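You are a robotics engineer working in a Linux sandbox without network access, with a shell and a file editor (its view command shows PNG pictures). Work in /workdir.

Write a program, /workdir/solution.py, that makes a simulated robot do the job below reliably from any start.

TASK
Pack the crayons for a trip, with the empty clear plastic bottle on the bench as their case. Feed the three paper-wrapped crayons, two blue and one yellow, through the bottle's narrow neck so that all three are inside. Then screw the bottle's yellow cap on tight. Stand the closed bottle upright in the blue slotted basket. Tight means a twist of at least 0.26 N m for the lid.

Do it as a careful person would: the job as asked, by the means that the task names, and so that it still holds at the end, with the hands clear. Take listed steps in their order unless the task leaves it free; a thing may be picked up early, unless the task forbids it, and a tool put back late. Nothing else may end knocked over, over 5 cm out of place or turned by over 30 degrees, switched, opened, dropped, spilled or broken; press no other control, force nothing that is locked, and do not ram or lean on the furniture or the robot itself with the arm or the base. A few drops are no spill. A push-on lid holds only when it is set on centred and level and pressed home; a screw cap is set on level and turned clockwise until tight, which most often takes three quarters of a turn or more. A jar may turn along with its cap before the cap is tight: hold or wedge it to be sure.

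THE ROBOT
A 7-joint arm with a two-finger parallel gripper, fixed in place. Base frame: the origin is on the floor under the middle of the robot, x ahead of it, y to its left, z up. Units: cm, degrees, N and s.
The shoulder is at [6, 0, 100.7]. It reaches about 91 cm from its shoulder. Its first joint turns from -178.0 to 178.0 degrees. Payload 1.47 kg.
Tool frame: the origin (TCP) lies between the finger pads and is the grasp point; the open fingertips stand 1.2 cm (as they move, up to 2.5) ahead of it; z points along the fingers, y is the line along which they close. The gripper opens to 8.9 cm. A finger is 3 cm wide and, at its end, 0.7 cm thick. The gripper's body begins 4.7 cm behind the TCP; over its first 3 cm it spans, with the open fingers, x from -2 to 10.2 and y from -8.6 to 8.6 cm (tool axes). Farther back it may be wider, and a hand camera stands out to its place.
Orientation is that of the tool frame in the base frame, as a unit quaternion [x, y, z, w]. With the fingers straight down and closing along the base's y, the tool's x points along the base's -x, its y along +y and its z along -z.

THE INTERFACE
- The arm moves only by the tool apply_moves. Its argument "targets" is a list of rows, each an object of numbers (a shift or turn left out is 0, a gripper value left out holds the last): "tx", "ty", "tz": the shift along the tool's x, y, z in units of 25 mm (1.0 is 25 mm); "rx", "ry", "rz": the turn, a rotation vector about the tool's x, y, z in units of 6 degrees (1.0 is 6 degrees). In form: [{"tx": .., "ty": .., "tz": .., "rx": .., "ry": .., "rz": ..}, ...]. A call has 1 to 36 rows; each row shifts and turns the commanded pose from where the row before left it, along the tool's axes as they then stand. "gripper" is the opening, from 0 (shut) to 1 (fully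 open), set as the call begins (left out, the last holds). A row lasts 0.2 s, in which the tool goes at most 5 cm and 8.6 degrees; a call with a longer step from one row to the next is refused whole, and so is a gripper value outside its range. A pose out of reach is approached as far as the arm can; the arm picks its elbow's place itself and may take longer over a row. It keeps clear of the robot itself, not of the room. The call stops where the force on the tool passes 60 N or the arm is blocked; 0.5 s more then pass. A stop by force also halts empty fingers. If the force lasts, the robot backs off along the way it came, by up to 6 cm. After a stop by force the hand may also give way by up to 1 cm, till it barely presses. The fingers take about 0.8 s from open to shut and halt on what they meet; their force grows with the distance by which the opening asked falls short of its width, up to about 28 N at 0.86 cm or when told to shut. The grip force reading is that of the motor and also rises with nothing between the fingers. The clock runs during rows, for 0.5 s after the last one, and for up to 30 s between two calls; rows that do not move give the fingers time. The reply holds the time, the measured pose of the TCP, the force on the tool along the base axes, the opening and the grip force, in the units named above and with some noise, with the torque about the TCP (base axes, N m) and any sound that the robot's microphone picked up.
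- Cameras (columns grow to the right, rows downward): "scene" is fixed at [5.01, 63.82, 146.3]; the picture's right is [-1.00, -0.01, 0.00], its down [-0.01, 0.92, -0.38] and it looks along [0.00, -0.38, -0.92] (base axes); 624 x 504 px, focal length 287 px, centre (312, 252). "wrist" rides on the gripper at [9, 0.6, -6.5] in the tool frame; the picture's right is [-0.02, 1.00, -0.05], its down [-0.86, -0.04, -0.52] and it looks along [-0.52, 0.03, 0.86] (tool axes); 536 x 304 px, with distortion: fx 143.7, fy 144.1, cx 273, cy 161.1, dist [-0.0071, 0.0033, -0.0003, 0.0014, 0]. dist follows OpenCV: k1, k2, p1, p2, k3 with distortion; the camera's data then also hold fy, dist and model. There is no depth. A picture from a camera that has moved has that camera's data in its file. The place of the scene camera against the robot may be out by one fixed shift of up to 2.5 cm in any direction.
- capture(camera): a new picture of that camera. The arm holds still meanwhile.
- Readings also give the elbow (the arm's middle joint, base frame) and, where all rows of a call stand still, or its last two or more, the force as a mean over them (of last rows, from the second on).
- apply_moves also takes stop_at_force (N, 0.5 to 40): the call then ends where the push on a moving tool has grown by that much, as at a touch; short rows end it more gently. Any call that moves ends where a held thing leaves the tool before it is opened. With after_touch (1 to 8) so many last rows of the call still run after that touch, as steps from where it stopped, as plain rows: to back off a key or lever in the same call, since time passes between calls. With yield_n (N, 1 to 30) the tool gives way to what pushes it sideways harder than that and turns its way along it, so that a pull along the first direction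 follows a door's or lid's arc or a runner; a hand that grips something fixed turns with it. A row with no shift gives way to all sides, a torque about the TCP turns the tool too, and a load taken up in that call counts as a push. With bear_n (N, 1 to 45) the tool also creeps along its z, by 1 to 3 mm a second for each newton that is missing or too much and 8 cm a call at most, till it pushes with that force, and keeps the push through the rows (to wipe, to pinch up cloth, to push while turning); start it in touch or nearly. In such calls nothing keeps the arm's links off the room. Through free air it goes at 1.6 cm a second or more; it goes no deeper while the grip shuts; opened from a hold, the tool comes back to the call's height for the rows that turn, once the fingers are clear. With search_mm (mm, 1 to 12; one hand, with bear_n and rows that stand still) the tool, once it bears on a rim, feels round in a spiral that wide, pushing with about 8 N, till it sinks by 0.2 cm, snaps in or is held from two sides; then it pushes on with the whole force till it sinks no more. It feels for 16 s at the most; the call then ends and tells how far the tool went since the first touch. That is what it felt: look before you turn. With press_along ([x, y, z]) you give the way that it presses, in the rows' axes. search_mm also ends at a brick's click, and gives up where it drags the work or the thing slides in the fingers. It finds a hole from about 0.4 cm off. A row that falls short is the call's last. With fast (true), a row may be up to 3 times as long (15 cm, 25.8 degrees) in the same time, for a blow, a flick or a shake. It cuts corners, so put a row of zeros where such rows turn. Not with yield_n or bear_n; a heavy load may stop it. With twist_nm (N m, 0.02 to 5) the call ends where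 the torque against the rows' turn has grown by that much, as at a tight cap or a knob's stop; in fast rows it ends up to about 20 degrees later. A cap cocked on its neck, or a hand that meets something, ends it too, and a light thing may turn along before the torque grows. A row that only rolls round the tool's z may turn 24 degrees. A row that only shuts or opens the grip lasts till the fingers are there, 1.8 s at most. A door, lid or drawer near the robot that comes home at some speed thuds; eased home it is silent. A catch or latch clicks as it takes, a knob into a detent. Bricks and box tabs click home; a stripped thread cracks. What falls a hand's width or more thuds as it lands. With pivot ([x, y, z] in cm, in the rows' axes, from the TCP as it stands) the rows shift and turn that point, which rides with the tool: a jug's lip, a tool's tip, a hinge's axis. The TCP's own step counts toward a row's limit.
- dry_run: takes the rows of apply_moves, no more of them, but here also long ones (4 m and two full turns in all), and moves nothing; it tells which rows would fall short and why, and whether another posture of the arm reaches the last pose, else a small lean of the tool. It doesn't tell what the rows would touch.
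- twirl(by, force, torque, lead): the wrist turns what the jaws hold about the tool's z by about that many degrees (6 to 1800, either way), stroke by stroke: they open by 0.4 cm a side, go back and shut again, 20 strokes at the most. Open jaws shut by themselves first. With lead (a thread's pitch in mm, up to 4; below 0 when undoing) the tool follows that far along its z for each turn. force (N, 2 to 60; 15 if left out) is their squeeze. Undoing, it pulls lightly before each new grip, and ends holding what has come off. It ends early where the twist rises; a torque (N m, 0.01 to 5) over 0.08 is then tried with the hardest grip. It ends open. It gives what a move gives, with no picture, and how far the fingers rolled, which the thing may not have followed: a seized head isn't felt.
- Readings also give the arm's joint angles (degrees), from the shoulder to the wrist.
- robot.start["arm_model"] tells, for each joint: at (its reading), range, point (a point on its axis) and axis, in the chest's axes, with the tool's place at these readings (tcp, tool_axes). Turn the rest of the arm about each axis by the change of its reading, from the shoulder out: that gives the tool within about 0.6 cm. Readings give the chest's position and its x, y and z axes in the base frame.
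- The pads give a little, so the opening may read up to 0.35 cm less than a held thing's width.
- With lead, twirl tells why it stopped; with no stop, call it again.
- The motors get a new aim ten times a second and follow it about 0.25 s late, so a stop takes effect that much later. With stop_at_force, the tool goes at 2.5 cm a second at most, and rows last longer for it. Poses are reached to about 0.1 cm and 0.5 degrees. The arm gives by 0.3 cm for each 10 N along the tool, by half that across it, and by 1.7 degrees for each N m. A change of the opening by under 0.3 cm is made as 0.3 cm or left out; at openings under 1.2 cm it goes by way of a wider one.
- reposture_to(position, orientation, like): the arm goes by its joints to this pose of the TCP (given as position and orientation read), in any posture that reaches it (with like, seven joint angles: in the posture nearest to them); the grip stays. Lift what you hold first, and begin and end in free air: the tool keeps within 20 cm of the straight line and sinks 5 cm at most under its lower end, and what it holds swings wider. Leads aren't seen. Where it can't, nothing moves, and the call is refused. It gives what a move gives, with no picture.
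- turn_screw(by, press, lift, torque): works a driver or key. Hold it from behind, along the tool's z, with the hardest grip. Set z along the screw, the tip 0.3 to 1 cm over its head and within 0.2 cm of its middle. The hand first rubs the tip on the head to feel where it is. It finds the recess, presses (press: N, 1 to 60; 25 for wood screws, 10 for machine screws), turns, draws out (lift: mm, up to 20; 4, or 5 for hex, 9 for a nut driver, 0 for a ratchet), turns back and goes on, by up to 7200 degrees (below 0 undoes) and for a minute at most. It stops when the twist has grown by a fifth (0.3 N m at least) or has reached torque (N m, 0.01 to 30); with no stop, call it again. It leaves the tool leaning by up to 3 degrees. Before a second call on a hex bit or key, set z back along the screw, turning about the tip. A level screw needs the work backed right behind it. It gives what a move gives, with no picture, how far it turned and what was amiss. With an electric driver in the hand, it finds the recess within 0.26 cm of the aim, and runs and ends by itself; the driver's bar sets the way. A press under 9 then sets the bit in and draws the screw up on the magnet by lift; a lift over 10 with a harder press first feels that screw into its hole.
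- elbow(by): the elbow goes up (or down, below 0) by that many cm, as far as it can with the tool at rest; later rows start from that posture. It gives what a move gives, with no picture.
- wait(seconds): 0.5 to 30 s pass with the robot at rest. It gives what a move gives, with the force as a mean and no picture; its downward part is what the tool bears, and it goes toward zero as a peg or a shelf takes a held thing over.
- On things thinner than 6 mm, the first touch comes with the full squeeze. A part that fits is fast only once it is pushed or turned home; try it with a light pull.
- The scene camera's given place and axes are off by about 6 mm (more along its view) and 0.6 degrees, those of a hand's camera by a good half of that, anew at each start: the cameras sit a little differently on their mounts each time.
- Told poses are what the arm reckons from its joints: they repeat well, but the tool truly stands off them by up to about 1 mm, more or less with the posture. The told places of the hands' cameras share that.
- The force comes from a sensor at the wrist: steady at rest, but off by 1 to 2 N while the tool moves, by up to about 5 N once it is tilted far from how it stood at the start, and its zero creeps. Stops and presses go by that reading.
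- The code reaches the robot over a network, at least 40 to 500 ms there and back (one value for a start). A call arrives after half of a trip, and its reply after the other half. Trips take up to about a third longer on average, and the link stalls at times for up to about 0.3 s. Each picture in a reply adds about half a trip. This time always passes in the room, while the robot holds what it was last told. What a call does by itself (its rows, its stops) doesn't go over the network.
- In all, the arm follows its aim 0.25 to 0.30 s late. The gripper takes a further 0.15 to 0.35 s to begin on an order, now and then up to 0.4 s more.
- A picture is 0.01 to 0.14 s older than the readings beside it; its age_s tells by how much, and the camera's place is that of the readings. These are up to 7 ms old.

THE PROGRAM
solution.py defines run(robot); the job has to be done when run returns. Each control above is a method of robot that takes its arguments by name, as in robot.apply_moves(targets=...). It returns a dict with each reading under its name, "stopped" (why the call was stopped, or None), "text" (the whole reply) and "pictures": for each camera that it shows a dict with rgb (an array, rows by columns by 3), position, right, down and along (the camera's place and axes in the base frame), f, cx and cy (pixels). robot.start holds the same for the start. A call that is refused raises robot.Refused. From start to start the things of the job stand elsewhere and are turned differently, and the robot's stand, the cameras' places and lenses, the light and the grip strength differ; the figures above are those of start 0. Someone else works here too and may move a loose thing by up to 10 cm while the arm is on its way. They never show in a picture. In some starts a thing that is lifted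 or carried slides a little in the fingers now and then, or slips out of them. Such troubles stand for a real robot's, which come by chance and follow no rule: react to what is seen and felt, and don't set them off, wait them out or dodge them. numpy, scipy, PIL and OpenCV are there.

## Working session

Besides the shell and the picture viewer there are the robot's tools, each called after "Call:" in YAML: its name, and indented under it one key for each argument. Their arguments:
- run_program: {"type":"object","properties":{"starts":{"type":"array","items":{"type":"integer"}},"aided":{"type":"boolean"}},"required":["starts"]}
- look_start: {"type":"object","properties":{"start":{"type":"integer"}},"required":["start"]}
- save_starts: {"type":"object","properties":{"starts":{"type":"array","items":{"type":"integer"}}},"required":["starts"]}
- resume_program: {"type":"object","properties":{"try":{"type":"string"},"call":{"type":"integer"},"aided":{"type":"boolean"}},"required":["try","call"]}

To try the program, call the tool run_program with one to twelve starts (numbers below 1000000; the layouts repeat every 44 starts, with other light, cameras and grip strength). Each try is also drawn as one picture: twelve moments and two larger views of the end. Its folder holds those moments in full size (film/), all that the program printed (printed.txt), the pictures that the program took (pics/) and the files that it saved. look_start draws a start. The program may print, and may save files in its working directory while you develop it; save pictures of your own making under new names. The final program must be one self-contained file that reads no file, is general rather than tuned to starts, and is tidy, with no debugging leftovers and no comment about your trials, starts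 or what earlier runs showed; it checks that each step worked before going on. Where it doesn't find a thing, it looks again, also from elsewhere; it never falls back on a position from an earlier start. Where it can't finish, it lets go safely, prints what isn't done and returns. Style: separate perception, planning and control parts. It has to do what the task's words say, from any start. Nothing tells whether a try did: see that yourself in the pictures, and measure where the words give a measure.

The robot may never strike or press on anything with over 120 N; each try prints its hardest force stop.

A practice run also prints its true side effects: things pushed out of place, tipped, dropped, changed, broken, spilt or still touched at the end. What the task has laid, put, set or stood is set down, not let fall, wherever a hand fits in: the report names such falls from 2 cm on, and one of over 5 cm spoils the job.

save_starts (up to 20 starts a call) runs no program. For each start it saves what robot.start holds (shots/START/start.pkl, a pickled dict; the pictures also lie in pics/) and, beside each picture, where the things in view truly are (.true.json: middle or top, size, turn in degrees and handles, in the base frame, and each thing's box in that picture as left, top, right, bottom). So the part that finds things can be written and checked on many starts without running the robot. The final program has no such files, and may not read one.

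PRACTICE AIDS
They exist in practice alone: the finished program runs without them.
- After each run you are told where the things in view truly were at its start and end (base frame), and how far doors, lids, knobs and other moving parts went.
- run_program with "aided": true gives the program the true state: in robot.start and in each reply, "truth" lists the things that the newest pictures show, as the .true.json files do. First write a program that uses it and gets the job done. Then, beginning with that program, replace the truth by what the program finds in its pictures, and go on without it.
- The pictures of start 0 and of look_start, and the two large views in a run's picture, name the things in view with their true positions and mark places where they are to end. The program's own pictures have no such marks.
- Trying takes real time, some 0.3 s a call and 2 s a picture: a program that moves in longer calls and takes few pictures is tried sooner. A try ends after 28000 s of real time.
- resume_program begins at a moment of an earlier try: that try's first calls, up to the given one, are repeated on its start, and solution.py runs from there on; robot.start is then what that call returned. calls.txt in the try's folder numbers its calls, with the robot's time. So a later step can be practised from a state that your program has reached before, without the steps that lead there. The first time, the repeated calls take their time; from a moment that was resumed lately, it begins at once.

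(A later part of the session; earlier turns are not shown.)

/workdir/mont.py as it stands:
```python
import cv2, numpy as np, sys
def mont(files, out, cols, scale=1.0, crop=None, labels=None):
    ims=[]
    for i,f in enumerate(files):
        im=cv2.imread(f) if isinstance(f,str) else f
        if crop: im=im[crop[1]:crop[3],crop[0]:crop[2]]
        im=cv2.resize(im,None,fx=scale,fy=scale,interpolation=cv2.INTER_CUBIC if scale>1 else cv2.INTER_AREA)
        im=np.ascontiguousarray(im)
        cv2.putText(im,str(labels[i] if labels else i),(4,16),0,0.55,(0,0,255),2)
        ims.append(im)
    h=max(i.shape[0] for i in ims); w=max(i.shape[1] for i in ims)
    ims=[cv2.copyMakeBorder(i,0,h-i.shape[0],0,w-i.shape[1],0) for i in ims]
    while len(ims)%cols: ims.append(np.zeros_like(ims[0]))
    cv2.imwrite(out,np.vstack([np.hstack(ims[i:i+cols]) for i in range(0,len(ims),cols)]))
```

```bash
cd /workdir; cat runs/013_start2/log.txt; python3 -c "
from mont import *
import glob
f=sorted(glob.glob('runs/013_start2/pics/*wrist.png'))[1:]
mont(f,'tmp/m1.png',3,labels=[x[-13:-10] for x in f])"
```

```text
3.4 [ True] [110.03 -39.71   0.   140.82   0.    58.89   0.  ] [107.4 -39.7   1.9 140.9   2.   58.9  -1.6] [ 0.03 -0.03 -0.06] None
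4.9 [ True] [ 84.03 -39.71   0.   140.82   0.    58.89   0.  ] [ 82.1 -39.6   1.3 140.7   1.5  58.9  -1.5] [0.01 0.03 0.02] None
6.6 [ True] [ 58.03 -39.71   0.   140.82   0.    58.89   0.  ] [ 56.5 -39.8   1.1 141.    1.1  58.6  -0.8] [ 0.02  0.01 -0.02] None
8.1 [ True] [ 32.03 -39.71   0.   140.82   0.    58.89   0.  ] [ 31.4 -39.5   0.4 140.7   0.4  58.9  -0.5] [ 0.05 -0.03 -0.05] None
9.8 [ True] [  6.03 -39.71   0.   140.82   0.    58.89   0.  ] [  6.1 -39.7  -0.1 140.8  -0.1  59.   -0.1] [-0.02 -0.06 -0.02] None
11.3 [ True] [-19.97 -39.71   0.   140.82   0.    58.89   0.  ] [-19.4 -39.7  -0.5 140.9  -0.3  58.8   0.4] [ 0.01 -0.03 -0.03] None
13.2 [ True] [-19.97   6.     0.   104.45   0.    39.55   0.  ] [-18.6   6.2  -1.5 104.2   0.2  40.   -0.1] [-0.   -0.03 -0.07] None
15.4 [ True] [  2.03   6.     0.   104.45   0.    39.55   0.  ] [  0.8   6.1   1.1 104.3  -0.2  39.8   0.2] [ 0.02 -0.19 -0.02] None
16.8 [ True] [ 24.03   6.     0.   104.45   0.    39.55   0.  ] [ 24.    5.9  -0.1 104.6   0.   39.6  -0.2] [-0.01 -0.12 -0.01] None
19.1 [ True] [ 46.03   6.     0.   104.45   0.    39.55   0.  ] [ 44.4   6.1   1.5 104.4  -0.2  39.6  -0.2] [ 0.18 -0.12 -0.01] None
21.3 [ True] [ 68.03   6.     0.   104.45   0.    39.55   0.  ] [ 64.    6.1   4.1 104.4  -0.5  39.7   0.5] [ 0.08 -0.04 -0.03] None
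22.8 [ True] [ 90.03   6.     0.   104.45   0.    39.55   0.  ] [ 88.4   5.9   1.8 104.5  -0.8  39.7   0.7] [-0.04 -0.08  0.  ] None
24.2 [ True] [112.03   6.     0.   104.45   0.    39.55   0.  ] [108.7   6.    3.5 104.5  -0.6  39.7   0.3] [-0.06 -0.06 -0.05] None
28.3 [ True] [ 60.09   2.15   0.   105.98   0.    71.87 109.99] [ 78.3   2.2 -18.6 106.1   0.9  71.8 109.3] [-0.05  0.03  0.02] None
31.4 [ True] [ 60.1    2.15   0.   105.98   0.    71.87   0.  ] [ 72.8   2.2 -12.8 106.1   0.4  71.7  -0.2] [-0.06  0.06 -0.02] None
34.6 [ True] [  60.1     2.14    0.    105.99    0.     71.87 -110.  ] [  67.6    2.3   -7.5  105.9    0.2   71.9 -110.2] [-0.1   0.07 -0.02] None
36.2 [ True] [ 70.39  -2.21   0.25 113.09 -26.88  67.18 -89.29] [ 72.5  -2.1  -1.8 112.9 -26.7  67.3 -89.1] [-0.1   0.03 -0.01] None
40.9 [ True] [48.63 11.33  1.1  93.78 21.18 88.27 56.47] [50.7 11.4 -1.5 93.7 21.6 88.4 55.9] [ 0.12 -0.06 -0.01] None
43.1 [ True] [60.1   2.48  0.   92.51  0.   85.01  0.  ] [53.9  2.3  6.2 92.7 -0.2 84.8 -0.1] [ 0.06 -0.04  0.01] None
46.1 [ True] [-49.97  -4.65   0.    96.96   0.    87.69 -90.  ] [-44.5  -4.6  -5.3  96.9  -0.4  87.5 -89.8] [ 0.01 -0.12  0.02] None
```

View /workdir/tmp/m1.png

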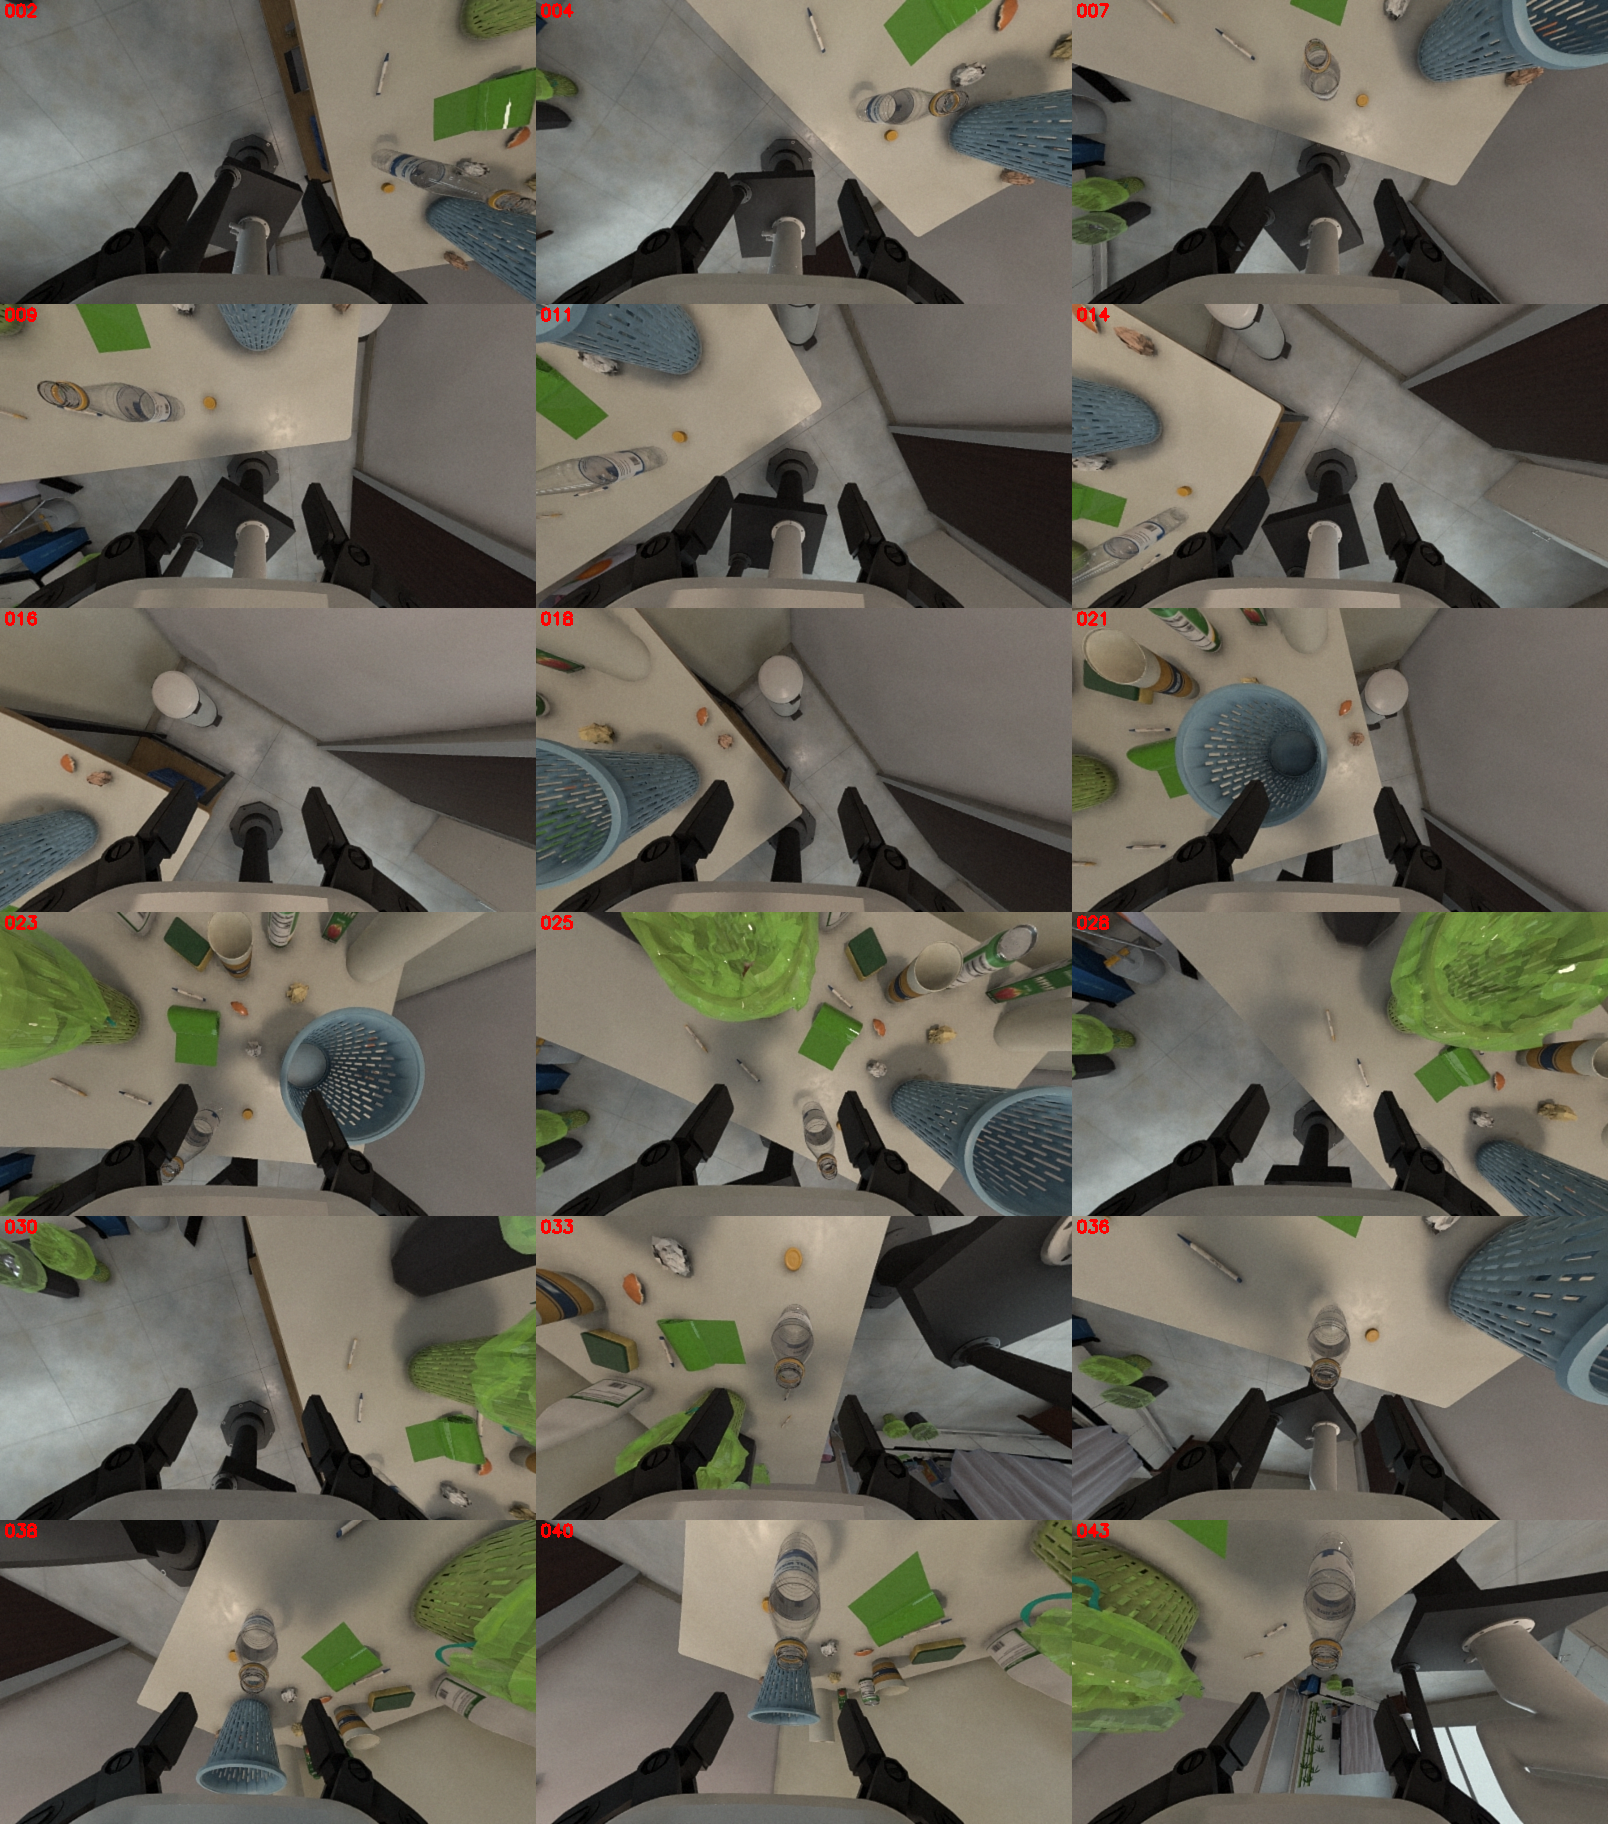

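```bash
cd /workdir && ls . src exp runs && cat src/a_head.py src/c1_kin.py
```

```text
.:
exp
mont.py
pics
runs
shots
solution.py
src
start0
tmp
truth.py

exp:
base.py
base2.py
dev0.py
e1.py
e2.py
e3.py
e4.py
e5.py
e6.py
e7.py

runs:
004_start88
005_start88
006_start88
007_start14
008_start14
009_start14
010_start102
010_start12
010_start13
010_start14
010_start58
010_start9
011_start14
011_start146
011_start190
011_start234
011_start278
011_start322
011_start366
011_start410
011_start454
011_start498
011_start542
011_start586
012_start278
013_start17
013_start2

src:
a_head.py
c1_kin.py
"""Pack three crayons into a bottle, screw its cap on tight and stand it in the blue basket.

The program has four parts: perception (pictures to places), planning (places to poses),
control (poses to robot calls) and the job, which joins them and checks every step.
Units are cm, degrees, N and N m; places are in the base frame unless said otherwise.
"""
from dataclasses import dataclass
from functools import cached_property
from itertools import product

import cv2
import numpy as np
from scipy import ndimage, optimize
from scipy.spatial.transform import Rotation

# Usual sizes of the things; their places and the heights that matter are measured.
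BENCH_HEIGHT = 76.0
CRAYON_LENGTH, CRAYON_RADIUS = 9.2, 0.4
CAP_RADIUS, CAP_HEIGHT = 1.58, 1.3
BOTTLE_RADIUS, BOTTLE_HEIGHT = 3.2, 21.3
BASKET_FOOT_RADIUS, BASKET_RIM_RADIUS, BASKET_HEIGHT = 7.0, 10.35, 21.0

# The hand.
FULL_OPENING = 8.9
FINGER_REACH, FINGER_HALF_WIDTH = 2.5, 1.5

UP = np.array([0.0, 0.0, 1.0])


# ======================================================================================
# Geometry
# ======================================================================================

def turn(axis, degrees):
    return Rotation.from_euler(axis, degrees, degrees=True).as_matrix()


def heading(degrees):
    return np.array([np.cos(np.radians(degrees)), np.sin(np.radians(degrees)), 0.0])


def bearing(vector):
    return float(np.degrees(np.arctan2(vector[1], vector[0])))


def flat_distance(a, b):
    return np.linalg.norm(np.asarray(a)[..., :2] - np.asarray(b)[..., :2], axis=-1)


def at_height(point, z):
    return np.array([point[0], point[1], z])


def hand_axes(yaw, pitch=0.0):
    """Fingers down with the camera toward yaw; pitch swings the fingers to the camera's side."""
    return turn("z", yaw) @ np.diag([1.0, -1.0, -1.0]) @ turn("y", pitch)


@dataclass(frozen=True)
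class Pose:
    position: np.ndarray
    axes: np.ndarray

    def shifted(self, shift):
        return Pose(self.position + shift, self.axes)

    def to_base(self, points):
        return self.position + np.asarray(points) @ self.axes.T

    def to_tool(self, points):
        return (np.asarray(points) - self.position) @ self.axes

    @staticmethod
    def placing(tool_point, place, axes):
        """The pose with these axes that brings a point of the tool frame to a place."""
        return Pose(place - axes @ tool_point, axes)


# ======================================================================================
# Planning
# ======================================================================================

class Kinematics:
    """Forward and inverse kinematics of the arm, for many postures at once."""

    def __init__(self, start):
        model = start["arm_model"]
        chest, axes = np.array(start["chest position"]), np.array(start["chest axes"])
        self.rest = np.array(model["at"])
        self.low, self.high = np.array(model["range"]).T + [[6.0], [-6.0]]
        self.points = chest + np.array(model["point"]) @ axes
        self.axes = np.array(model["axis"]) @ axes
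        self.tool = Pose(chest + np.array(model["tcp"]) @ axes,
                         (np.array(model["tool_axes"]) @ axes).T)
        self.shoulder = self.points[0]

    def forward(self, postures):
        """The tool's position and axes, and a point on each joint's axis and that axis."""
        angles = np.radians(np.atleast_2d(postures) - self.rest)
        rotation, shift = Rotation.identity(len(angles)), np.zeros((len(angles), 3))
        points, axes = [], []
        for angle, point, axis in zip(angles.T, self.points, self.axes):
            points.append(rotation.apply(point) + shift)
            axes.append(rotation.apply(axis))
            rotation = rotation * Rotation.from_rotvec(angle[:, None] * axis)
            shift = points[-1] - rotation.apply(point)
        return (rotation.apply(self.tool.position) + shift, rotation.as_matrix() @ self.tool.axes,
                np.stack(points, 1), np.stack(axes, 1))

    def solve(self, poses, seeds=None):
        """Postures for the poses, elbow up unless seeds say otherwise, and which are reached."""
        places = np.array([pose.position for pose in poses])
        frames = np.array([pose.axes for pose in poses])
        postures = self._elbow_up(places, frames) if seeds is None else np.array(seeds, float)
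        home = postures.copy()
        for step in range(40):
            place, frame, points, axes = self.forward(postures)
            twist = Rotation.from_matrix(frames @ frame.transpose(0, 2, 1)).as_rotvec()
            error = np.hstack([(places - place) / 30, twist])
            jacobian = np.concatenate([np.cross(axes, place[:, None] - points) / 30, axes], 2)
            pull = np.radians(home - postures) * [0, 0, 1, 0, 0.3, 0, 0] * (0.3 if step < 25 else 0)
            rest = error - np.einsum("nji,nj->ni", jacobian, pull)
            gram = jacobian.transpose(0, 2, 1) @ jacobian + 0.003 * np.eye(6)
            change = np.degrees(pull + (jacobian @ np.linalg.solve(gram, rest[..., None]))[..., 0])
            change /= np.maximum(1, np.abs(change).max(1, keepdims=True) / 20)
            postures[:, :6] = np.clip(postures + change, self.low, self.high)[:, :6]
            postures[:, 6] += change[:, 6]
        if seeds is None:
            postures[:, 6] = (postures[:, 6] + 180) % 360 - 180
        reached = ((np.linalg.norm(error, axis=1) < 0.005)
                   & (postures[:, 6] > self.low[6]) & (postures[:, 6] < self.high[6]))
        return postures, reached

    def _elbow_up(self, places, frames):
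        wrists = places - 25 * frames[:, :, 2] - self.shoulder
        postures = np.tile([0.0, 10.0, 0.0, 95.0, 0.0, 70.0, 0.0], (len(places), 1))
        postures[:, 0] = np.degrees(np.arctan2(wrists[:, 1], wrists[:, 0]))
        left = Rotation.from_matrix(self.forward(postures)[1].transpose(0, 2, 1) @ frames).as_quat()
        postures[:, 6] = np.degrees(2 * np.arctan2(left[:, 2], left[:, 3]))
        return postures
```

```bash
cd /workdir && cat exp/dev0.py exp/base.py exp/base2.py mont.py truth.py
```

```text
import pickle, builtins
np.set_printoptions(precision=2, suppress=True, linewidth=170)
LOG = open('log.txt', 'w')
def log(*a): builtins.print(*a, file=LOG, flush=True)
def run(robot):
    K = Kinematics(robot.start); shots = [dict(robot.start, tag='start')]; truth = {}
    last = [robot.start]
    def go(pose):
        q, ok = K.solve([pose])
        try:
            r = robot.reposture_to(position=pose.position.tolist(), orientation=Rotation.from_matrix(pose.axes).as_quat().tolist(), like=q[0].tolist())
        except robot.Refused as e:
            log('refused', e, q, ok); return False
        last[0] = r; log(r['time'], ok, q[0], np.array(r['joint angles']), np.array(r['position']) - pose.position, r['stopped']); return True
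    def shot(tag, cam='wrist'):
        r = robot.capture(camera=cam); shots.append(dict(last[0], **r, tag=tag) if False else {**last[0], **r, 'tag': tag})
        for t in r['truth']: truth[t['name']] = t
    for r, pitch, azs in ((36, 20, range(110, -21, -26)), (62, 30, range(-20, 113, 22))):
        for az in azs:
            if go(Pose(at_height(K.shoulder + r * heading(az), 107), hand_axes(az, pitch))): shot('survey')
    shot('scene', 'scene')
    B = np.array(truth['water bottle']['centre']); zt = truth['water bottle']['foot_top_z'][1]
    az = bearing(B - K.shoulder)
    for dy, pitch, h in ((-110, 0, 4), (0, 0, 4), (110, 0, 4), (110, -25, 5), (-70, -25, 5)):
        if go(Pose(at_height(B, zt + h), hand_axes(az + dy, pitch))): shot('neck')
    shot('scene', 'scene')
    go(Pose(at_height(B, zt + 12), hand_axes(az)))
    go(Pose(at_height(K.shoulder + 45 * heading(-50), 112), hand_axes(40, 0)))
    pickle.dump(shots, open('shots.pkl', 'wb'))
import numpy as np, cv2, pickle
from scipy.spatial.transform import Rotation as Rot
np.set_printoptions(precision=2, suppress=True, linewidth=160)
def frame(yaw, pitch=0.0, roll=0.0):
    """tool x toward yaw; pitch>0 points the fingers toward +x side"""
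    base = Rot.from_euler('z', yaw, degrees=True).as_matrix() @ np.diag([1., -1, -1])
    return base @ Rot.from_euler('x', roll, degrees=True).as_matrix() @ Rot.from_euler('y', pitch, degrees=True).as_matrix()
class A:
    def __init__(s, robot):
        s.r = robot; s.last = robot.start; s.truth = {}; s.n = 0; s.shots = []
        s.note(robot.start)
    def note(s, rep):
        if 'position' in rep: s.last = rep
        if 'truth' in rep and rep['truth']:
            T = rep['truth']
            if isinstance(T, dict): T = T.get('things', [])
            cr = [t for t in T if t['name'] == 'crayon']
            for t in T: s.truth[t['name']] = t
            if cr: s.truth['crayons'] = cr
        return rep
    @property
    def p(s): return np.array(s.last['position'], float)
    @property
    def R(s): return Rot.from_quat(s.last['orientation']).as_matrix()
    def rows(s, p, R, step=4.0, turn=8.0, p0=None, R0=None):
        p0 = s.p if p0 is None else p0; R0 = s.R if R0 is None else R0
        rv = Rot.from_matrix(R0.T @ R).as_rotvec()
        n = int(max(1, np.ceil(np.linalg.norm(p - p0) / step), np.ceil(np.degrees(np.linalg.norm(rv)) / turn)))
        out = []
        for i in range(n):
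            Ri = R0 @ Rot.from_rotvec(rv * i / n).as_matrix()
            t = Ri.T @ (p - p0) / n / 2.5; w = np.degrees(rv) / n / 6
            out.append(dict(zip(('tx', 'ty', 'tz', 'rx', 'ry', 'rz'), map(float, (*t, *w)))))
        return out
    def go(s, p, R=None, grip=None, step=4.0, turn=8.0, say=None, **kw):
        p = np.array(p, float); R = s.R if R is None else R
        rows = s.rows(p, R, step, turn)
        if grip is not None: kw['gripper'] = grip / 8.9
        for i in range(0, len(rows), 36):
            rep = s.note(s.r.apply_moves(targets=rows[i:i + 36], **kw))
            if rep['stopped']: break
        err = np.degrees(Rot.from_matrix(s.R.T @ R).magnitude())
        print('go', say or '', p, 'err', s.p - p, '%.2f' % err, 'F', rep['ft_force'], 'M', rep['moment'], 'op', rep['opening'], (rep['stopped'] or '')[:50], 'q', rep['joint angles'], list(rep.get('pictures', {})))
        return rep
    def grip(s, w):
        rep = s.note(s.r.apply_moves(targets=[{'tx': 0.0}], gripper=w / 8.9))
        print('grip', w, rep['opening'], rep['gripper_force'], rep['ft_force'], rep['moment'], rep['position'])
        return rep
    def shot(s, cam='wrist', tag=''):
        rep = s.note(s.r.capture(camera=cam))
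        d = dict(s.last); d.update(rep); d['tag'] = tag; s.shots.append(d)
        return rep
    def save(s):
        pickle.dump(s.shots, open('shots.pkl', 'wb'))
def short(r):
    L = r['text'].split('\n')
    print('   ', ' | '.join(l for l in L if not l.startswith(('chest', 'elbow', 'orientation', 'joint', 'time', 'gripper_f'))))
def state(a):
    a.shot(); b, l = a.truth['water bottle'], a.truth['lid']
    print('  bottle', b['centre'], b['yaw'], b['tilt'], 'lid', l['centre'], l['yaw'], 'rel', (l['yaw'] - b['yaw']) % 360, 'tool', np.degrees(np.arctan2(a.R[1, 0], a.R[0, 0])).round(1))
def run(robot):
    a = A(robot)
    try: body(a, robot)
    finally: a.save()
def repo(a, p, R, like):
    r = a.note(a.r.reposture_to(position=list(map(float, p)), orientation=Rot.from_matrix(R).as_quat().tolist(), like=like)); print('repo', r['position'], r['joint angles'], r['time'])
import builtins
LOG = open('log.txt', 'w')
def print(*a): builtins.print(*a, file=LOG, flush=True)
class A2(A):
    def __init__(s, robot):
        super().__init__(robot); s.cp, s.cR = s.p, s.R
    def go(s, p, R=None, grip=None, step=4.0, turn=8.0, still=0, **kw):
        p = np.array(p, float); R = s.cR if R is None else R
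        rows = s.rows(p, R, step, turn, s.cp, s.cR) + [{'tx': 0.0}] * still
        if grip is not None: kw['gripper'] = grip / 8.9
        for i in range(0, len(rows), 36):
            rep = s.note(s.r.apply_moves(targets=rows[i:i + 36], **kw))
            if rep['stopped']: break
        s.cp, s.cR = p, R
        if rep['stopped'] or 'out of reach' in rep['text']: s.cp, s.cR = s.p, s.R; print('  STOP', rep['text'].split('\n')[-1][:200], 'reach' in rep['text'])
        return rep
A = A2
def show(a, tag=''):
    r = a.last; F = np.array(r['ft_force']); M = np.array(r['moment']); h = 0.231
    cop = np.array([(-h * F[0] - M[1]) / max(F[2], 1), (M[0] - h * F[1]) / max(F[2], 1)]) * 100
    print(tag, 'p', a.p, 'tilt', np.degrees(a.R[:2, 2]), 'cmd', a.cp - a.p, 'F', F, 'M', M, 'cop', cop, 'k %.4f' % (M[2] / max(F[2], 1)), r['opening'], r['gripper_force'])
def yaw_of(R): return np.degrees(np.arctan2(R[1, 0], R[0, 0]))
def press(a, xy, goals):
    for g in goals:
        F = a.last['ft_force'][2]
        sag = a.cp - a.p; bend = Rot.from_matrix(a.cR @ a.R.T).as_rotvec()
        if F < 4: p = np.array([*xy, a.cp[2] - 0.6]); R = frame(yaw_of(a.cR))
        else:
            p = np.array([*xy, a.p[2]]) + sag * g / F
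            R = Rot.from_rotvec(bend * [g / F, g / F, 1]).as_matrix() @ frame(yaw_of(a.R))
        a.go(p, R, step=0.3); show(a, 'press%d' % g)
def spin(a, deg, rate=3.0, **kw):
    a.go(a.cp, a.cR @ Rot.from_euler('z', deg, degrees=True).as_matrix(), turn=rate, **kw); show(a, 'spin')
import cv2, numpy as np, sys
def mont(files, out, cols, scale=1.0, crop=None, labels=None):
    ims=[]
    for i,f in enumerate(files):
        im=cv2.imread(f) if isinstance(f,str) else f
        if crop: im=im[crop[1]:crop[3],crop[0]:crop[2]]
        im=cv2.resize(im,None,fx=scale,fy=scale,interpolation=cv2.INTER_CUBIC if scale>1 else cv2.INTER_AREA)
        im=np.ascontiguousarray(im)
        cv2.putText(im,str(labels[i] if labels else i),(4,16),0,0.55,(0,0,255),2)
        ims.append(im)
    h=max(i.shape[0] for i in ims); w=max(i.shape[1] for i in ims)
    ims=[cv2.copyMakeBorder(i,0,h-i.shape[0],0,w-i.shape[1],0) for i in ims]
    while len(ims)%cols: ims.append(np.zeros_like(ims[0]))
    cv2.imwrite(out,np.vstack([np.hstack(ims[i:i+cols]) for i in range(0,len(ims),cols)]))
import json,pickle,numpy as np
def things(i):
    out=[]
    for c in('scene','wrist'):
        for t in json.load(open(f'shots/{i}/pics/000_{c}.true.json'))['things']:
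            t=dict(t); t.pop('box',None)
            if t not in out: out.append(t)
    return out
```

```bash
cd /workdir && cat src/a_head.py src/c1_kin.py exp/dev0.py > solution.py && ls runs/013_start2 && cat runs/013_start2/log.txt | head -30
```

```text
calls.txt
film
film.png
log.txt
pics
printed.txt
shots.pkl
solution.py
3.4 [ True] [110.03 -39.71   0.   140.82   0.    58.89   0.  ] [107.4 -39.7   1.9 140.9   2.   58.9  -1.6] [ 0.03 -0.03 -0.06] None
4.9 [ True] [ 84.03 -39.71   0.   140.82   0.    58.89   0.  ] [ 82.1 -39.6   1.3 140.7   1.5  58.9  -1.5] [0.01 0.03 0.02] None
6.6 [ True] [ 58.03 -39.71   0.   140.82   0.    58.89   0.  ] [ 56.5 -39.8   1.1 141.    1.1  58.6  -0.8] [ 0.02  0.01 -0.02] None
8.1 [ True] [ 32.03 -39.71   0.   140.82   0.    58.89   0.  ] [ 31.4 -39.5   0.4 140.7   0.4  58.9  -0.5] [ 0.05 -0.03 -0.05] None
9.8 [ True] [  6.03 -39.71   0.   140.82   0.    58.89   0.  ] [  6.1 -39.7  -0.1 140.8  -0.1  59.   -0.1] [-0.02 -0.06 -0.02] None
11.3 [ True] [-19.97 -39.71   0.   140.82   0.    58.89   0.  ] [-19.4 -39.7  -0.5 140.9  -0.3  58.8   0.4] [ 0.01 -0.03 -0.03] None
13.2 [ True] [-19.97   6.     0.   104.45   0.    39.55   0.  ] [-18.6   6.2  -1.5 104.2   0.2  40.   -0.1] [-0.   -0.03 -0.07] None
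15.4 [ True] [  2.03   6.     0.   104.45   0.    39.55   0.  ] [  0.8   6.1   1.1 104.3  -0.2  39.8   0.2] [ 0.02 -0.19 -0.02] None
16.8 [ True] [ 24.03   6.     0.   104.45   0.    39.55   0.  ] [ 24.    5.9  -0.1 104.6   0.   39.6  -0.2] [-0.01 -0.12 -0.01] None
19.1 [ True] [ 46.03   6.     0.   104.45   0.    39.55   0.  ] [ 44.4   6.1   1.5 104.4  -0.2  39.6  -0.2] [ 0.18 -0.12 -0.01] None
21.3 [ True] [ 68.03   6.     0.   104.45   0.    39.55   0.  ] [ 64.    6.1   4.1 104.4  -0.5  39.7   0.5] [ 0.08 -0.04 -0.03] None
22.8 [ True] [ 90.03   6.     0.   104.45   0.    39.55   0.  ] [ 88.4   5.9   1.8 104.5  -0.8  39.7   0.7] [-0.04 -0.08  0.  ] None
24.2 [ True] [112.03   6.     0.   104.45   0.    39.55   0.  ] [108.7   6.    3.5 104.5  -0.6  39.7   0.3] [-0.06 -0.06 -0.05] None
28.3 [ True] [ 60.09   2.15   0.   105.98   0.    71.87 109.99] [ 78.3   2.2 -18.6 106.1   0.9  71.8 109.3] [-0.05  0.03  0.02] None
31.4 [ True] [ 60.1    2.15   0.   105.98   0.    71.87   0.  ] [ 72.8   2.2 -12.8 106.1   0.4  71.7  -0.2] [-0.06  0.06 -0.02] None
34.6 [ True] [  60.1     2.14    0.    105.99    0.     71.87 -110.  ] [  67.6    2.3   -7.5  105.9    0.2   71.9 -110.2] [-0.1   0.07 -0.02] None
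36.2 [ True] [ 70.39  -2.21   0.25 113.09 -26.88  67.18 -89.29] [ 72.5  -2.1  -1.8 112.9 -26.7  67.3 -89.1] [-0.1   0.03 -0.01] None
40.9 [ True] [48.63 11.33  1.1  93.78 21.18 88.27 56.47] [50.7 11.4 -1.5 93.7 21.6 88.4 55.9] [ 0.12 -0.06 -0.01] None
43.1 [ True] [60.1   2.48  0.   92.51  0.   85.01  0.  ] [53.9  2.3  6.2 92.7 -0.2 84.8 -0.1] [ 0.06 -0.04  0.01] None
46.1 [ True] [-49.97  -4.65   0.    96.96   0.    87.69 -90.  ] [-44.5  -4.6  -5.3  96.9  -0.4  87.5 -89.8] [ 0.01 -0.12  0.02] None
```

Call:
run_program:
  starts: [30,37,39,13,9,12,16,5,22,23,0,36]
  aided: true

```text
start 30: the program ran to its end; ended at 50 s after 40 calls; force stops 0; side effects: none; picture: runs/014_start30/film.png
truly, at the start (base frame, cm): crayon middle [34.4, 59.6, 75.6], turned -36.0 degrees; bottle top [27.4, 52.7, 75.6], turned -178.0 degrees; crayon middle [1.9, 63.2, 75.6], turned 12.0 degrees; crayon middle [-0.3, 79.3, 75.6], turned -145.0 degrees; water bottle middle [27.4, 52.7, 85.9], turned -178.0 degrees; waste basket middle [52.3, 46.5, 85.8], turned 37.0 degrees
truly, at the end (base frame, cm): water bottle middle [27.4, 52.7, 85.9], turned -178.0 degrees

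start 37: the program ran to its end; ended at 57 s after 40 calls; force stops 0; side effects: none; picture: runs/014_start37/film.png
truly, at the start (base frame, cm): crayon middle [10.3, 67.7, 75.4], turned -8.0 degrees; bottle top [36.4, 31.7, 75.4], turned 51.0 degrees; crayon middle [22.3, 38.7, 75.4], turned -66.0 degrees; crayon middle [36.7, 76.1, 75.4], turned 133.0 degrees; water bottle middle [36.4, 31.7, 85.7], turned 51.0 degrees; waste basket middle [54.1, 42.3, 85.6], turned 44.0 degrees; lid middle [37.0, 40.5, 75.7], turned 67.0 degrees; paper ball middle [40.9, 57.7, 77.2], turned 12.0 degrees
truly, at the end (base frame, cm): crayon middle [10.3, 67.7, 75.4], turned -8.0 degrees; crayon middle [22.3, 38.7, 75.4], turned -66.0 degrees; crayon middle [36.7, 76.1, 75.4], turned 133.0 degrees; water bottle middle [36.4, 31.7, 85.7], turned 51.0 degrees

start 39: the program ran to its end; ended at 58 s after 40 calls; force stops 0; side effects: none; picture: runs/014_start39/film.png
truly, at the start (base frame, cm): crayon middle [16.3, 37.2, 75.5], turned -29.0 degrees; crayon middle [0.6, 73.2, 75.5], turned -67.0 degrees; crayon middle [6.1, 49.0, 75.5], turned -40.0 degrees; water bottle middle [28.4, 45.2, 85.7], turned -73.0 degrees; blue waste basket top [52.4, 30.0, 75.4], turned 30.0 degrees; lid middle [38.0, 38.8, 75.7], turned 38.0 degrees; waste basket middle [52.4, 30.0, 85.6], turned 30.0 degrees
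truly, at the end (base frame, cm): crayon middle [16.3, 37.2, 75.5], turned -29.0 degrees; crayon middle [0.6, 73.2, 75.5], turned -67.0 degrees; crayon middle [6.1, 49.0, 75.5], turned -40.0 degrees; water bottle middle [28.4, 45.2, 85.7], turned -73.0 degrees

start 13: the program ran to its end; ended at 54 s after 40 calls; force stops 0; side effects: none; picture: runs/014_start13/film.png
truly, at the start (base frame, cm): crayon middle [15.6, 38.8, 77.4], turned 111.0 degrees; crayon middle [7.4, 49.3, 77.4], turned -4.0 degrees; crayon middle [29.7, 56.4, 77.4], turned 25.0 degrees; water bottle middle [28.3, 35.0, 87.6], turned -129.0 degrees; blue waste basket top [55.1, 30.0, 77.4], turned 34.0 degrees; waste basket middle [55.1, 30.0, 87.5], turned 34.0 degrees
truly, at the end (base frame, cm): crayon middle [15.6, 38.8, 77.4], turned 111.0 degrees; crayon middle [7.4, 49.3, 77.4], turned -4.0 degrees; crayon middle [29.7, 56.4, 77.4], turned 25.0 degrees; water bottle middle [28.3, 35.0, 87.6], turned -129.0 degrees; blue waste basket top [55.1, 30.0, 77.4], turned 34.0 degrees

start 9: the program ran to its end; ended at 51 s after 40 calls; force stops 0; side effects: none; picture: runs/014_start9/film.png
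truly, at the start (base frame, cm): crayon middle [19.8, 33.7, 75.8], turned 57.0 degrees; bottle top [33.2, 41.0, 75.8], turned 166.0 degrees; crayon middle [16.8, 56.4, 75.8], turned -33.0 degrees; crayon middle [31.3, 32.5, 75.8], turned 128.0 degrees; water bottle middle [33.2, 41.0, 86.1], turned 166.0 degrees; blue waste basket top [54.4, 28.8, 75.8], turned 29.0 degrees
truly, at the end (base frame, cm): blue waste basket top [54.4, 28.8, 75.8], turned 29.0 degrees

start 12: the program ran to its end; ended at 43 s after 40 calls; force stops 0; side effects: none; picture: runs/014_start12/film.png
truly, at the start (base frame, cm): crayon middle [13.6, 49.7, 76.0], turned -94.0 degrees; bottle top [30.4, 42.9, 76.0], turned 111.0 degrees; crayon middle [39.3, 42.0, 76.0], turned -53.0 degrees; water bottle middle [30.4, 42.9, 86.2], turned 111.0 degrees; waste basket middle [53.7, 34.5, 86.1], turned 44.0 degrees; lid middle [38.1, 30.1, 76.2], turned 81.0 degrees; paper ball middle [43.3, 47.9, 77.7], turned -2.0 degrees
truly, at the end (base frame, cm):

start 16: the program ran to its end; ended at 44 s after 40 calls; force stops 0; side effects: none; picture: runs/014_start16/film.png
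truly, at the start (base frame, cm): crayon middle [38.1, 57.0, 77.2], turned 61.0 degrees; bottle top [43.5, 2.7, 77.2], turned -94.0 degrees; crayon middle [42.2, 42.2, 77.2], turned 28.0 degrees; crayon middle [38.9, 29.5, 77.2], turned -98.0 degrees; water bottle middle [43.5, 2.7, 87.4], turned -94.0 degrees; waste basket middle [62.7, -8.0, 87.3], turned 18.0 degrees; paper ball middle [64.4, -25.3, 78.7], turned -36.0 degrees
truly, at the end (base frame, cm): crayon middle [38.1, 57.0, 77.2], turned 61.0 degrees; bottle top [43.5, 2.7, 77.2], turned -94.0 degrees; crayon middle [42.2, 42.2, 77.2], turned 28.0 degrees; crayon middle [38.9, 29.5, 77.2], turned -98.0 degrees; water bottle middle [43.5, 2.7, 87.4], turned -94.0 degrees

start 5: the program ran to its end; ended at 48 s after 40 calls; force stops 0; side effects: none; picture: runs/014_start5/film.png
truly, at the start (base frame, cm): crayon middle [39.6, 13.9, 76.8], turned -60.0 degrees; bottle top [37.7, 2.1, 76.8], turned -95.0 degrees; crayon middle [47.4, 50.8, 76.8], turned 66.0 degrees; crayon middle [52.3, 28.7, 76.8], turned -97.0 degrees; water bottle middle [37.7, 2.1, 87.1], turned -95.0 degrees; blue waste basket top [67.3, -11.7, 76.8], turned -9.0 degrees
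truly, at the end (base frame, cm): crayon middle [39.6, 13.9, 76.8], turned -60.0 degrees; bottle top [37.7, 2.1, 76.8], turned -95.0 degrees; crayon middle [47.4, 50.8, 76.8], turned 66.0 degrees; crayon middle [52.3, 28.7, 76.8], turned -97.0 degrees; water bottle middle [37.7, 2.1, 87.1], turned -95.0 degrees; blue waste basket top [67.3, -11.7, 76.8], turned -9.0 degrees

start 22: the program ran to its end; ended at 38 s after 39 calls; force stops 0; side effects: none; picture: runs/014_start22/film.png
truly, at the start (base frame, cm): crayon middle [24.3, 60.6, 76.6], turned 81.0 degrees; bottle top [15.5, 65.5, 76.6], turned 151.0 degrees; crayon middle [7.4, 54.8, 76.6], turned -47.0 degrees; crayon middle [5.7, 51.0, 76.6], turned -37.0 degrees; water bottle middle [15.5, 65.5, 86.8], turned 151.0 degrees; lid middle [42.0, 37.3, 76.8], turned 13.0 degrees; paper ball middle [41.9, 55.1, 78.4], turned -17.0 degrees
truly, at the end (base frame, cm):

start 23: the program ran to its end; ended at 47 s after 40 calls; force stops 0; side effects: none; picture: runs/014_start23/film.png
truly, at the start (base frame, cm): crayon middle [21.1, 40.7, 76.7], turned -44.0 degrees; bottle top [33.2, 47.5, 76.7], turned -81.0 degrees; crayon middle [6.0, 45.8, 76.7], turned 30.0 degrees; crayon middle [24.3, 43.3, 76.7], turned 148.0 degrees; water bottle middle [33.2, 47.5, 87.0], turned -81.0 degrees; blue waste basket top [52.8, 40.0, 76.7], turned 59.0 degrees; lid middle [33.6, 39.2, 77.0], turned 91.0 degrees; waste basket middle [52.8, 40.0, 86.8], turned 59.0 degrees
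truly, at the end (base frame, cm): bottle top [33.2, 47.5, 76.7], turned -81.0 degrees; water bottle middle [33.2, 47.5, 87.0], turned -81.0 degrees; blue waste basket top [52.8, 40.0, 76.7], turned 59.0 degrees

start 0: the program ran to its end; ended at 50 s after 40 calls; force stops 0; side effects: none; picture: runs/014_start0/film.png
truly, at the start (base frame, cm): crayon middle [16.7, 66.3, 76.3], turned 179.0 degrees; bottle top [31.7, 35.3, 76.3], turned -170.0 degrees; crayon middle [7.4, 58.5, 76.3], turned -131.0 degrees; crayon middle [21.2, 41.7, 76.3], turned 116.0 degrees; water bottle middle [31.7, 35.3, 86.6], turned -170.0 degrees
truly, at the end (base frame, cm): crayon middle [16.7, 66.3, 76.3], turned 179.0 degrees; bottle top [31.7, 35.3, 76.3], turned -170.0 degrees; crayon middle [7.4, 58.5, 76.3], turned -131.0 degrees; crayon middle [21.2, 41.7, 76.3], turned 116.0 degrees; water bottle middle [31.7, 35.3, 86.6], turned -170.0 degrees

start 36: the program ran to its end; ended at 49 s after 40 calls; force stops 0; side effects: none; picture: runs/014_start36/film.png
truly, at the start (base frame, cm): crayon middle [22.7, 69.3, 76.7], turned 131.0 degrees; bottle top [34.2, 44.0, 76.7], turned -89.0 degrees; crayon middle [18.2, 62.0, 76.7], turned 38.0 degrees; crayon middle [24.4, 50.3, 76.7], turned -15.0 degrees; water bottle middle [34.2, 44.0, 86.9], turned -89.0 degrees; blue waste basket top [61.0, 32.8, 76.6], turned 57.0 degrees
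truly, at the end (base frame, cm): crayon middle [22.7, 69.3, 76.7], turned 131.0 degrees; crayon middle [18.2, 62.0, 76.7], turned 38.0 degrees; crayon middle [24.4, 50.3, 76.7], turned -15.0 degrees; water bottle middle [34.2, 44.0, 86.9], turned -89.0 degrees
```

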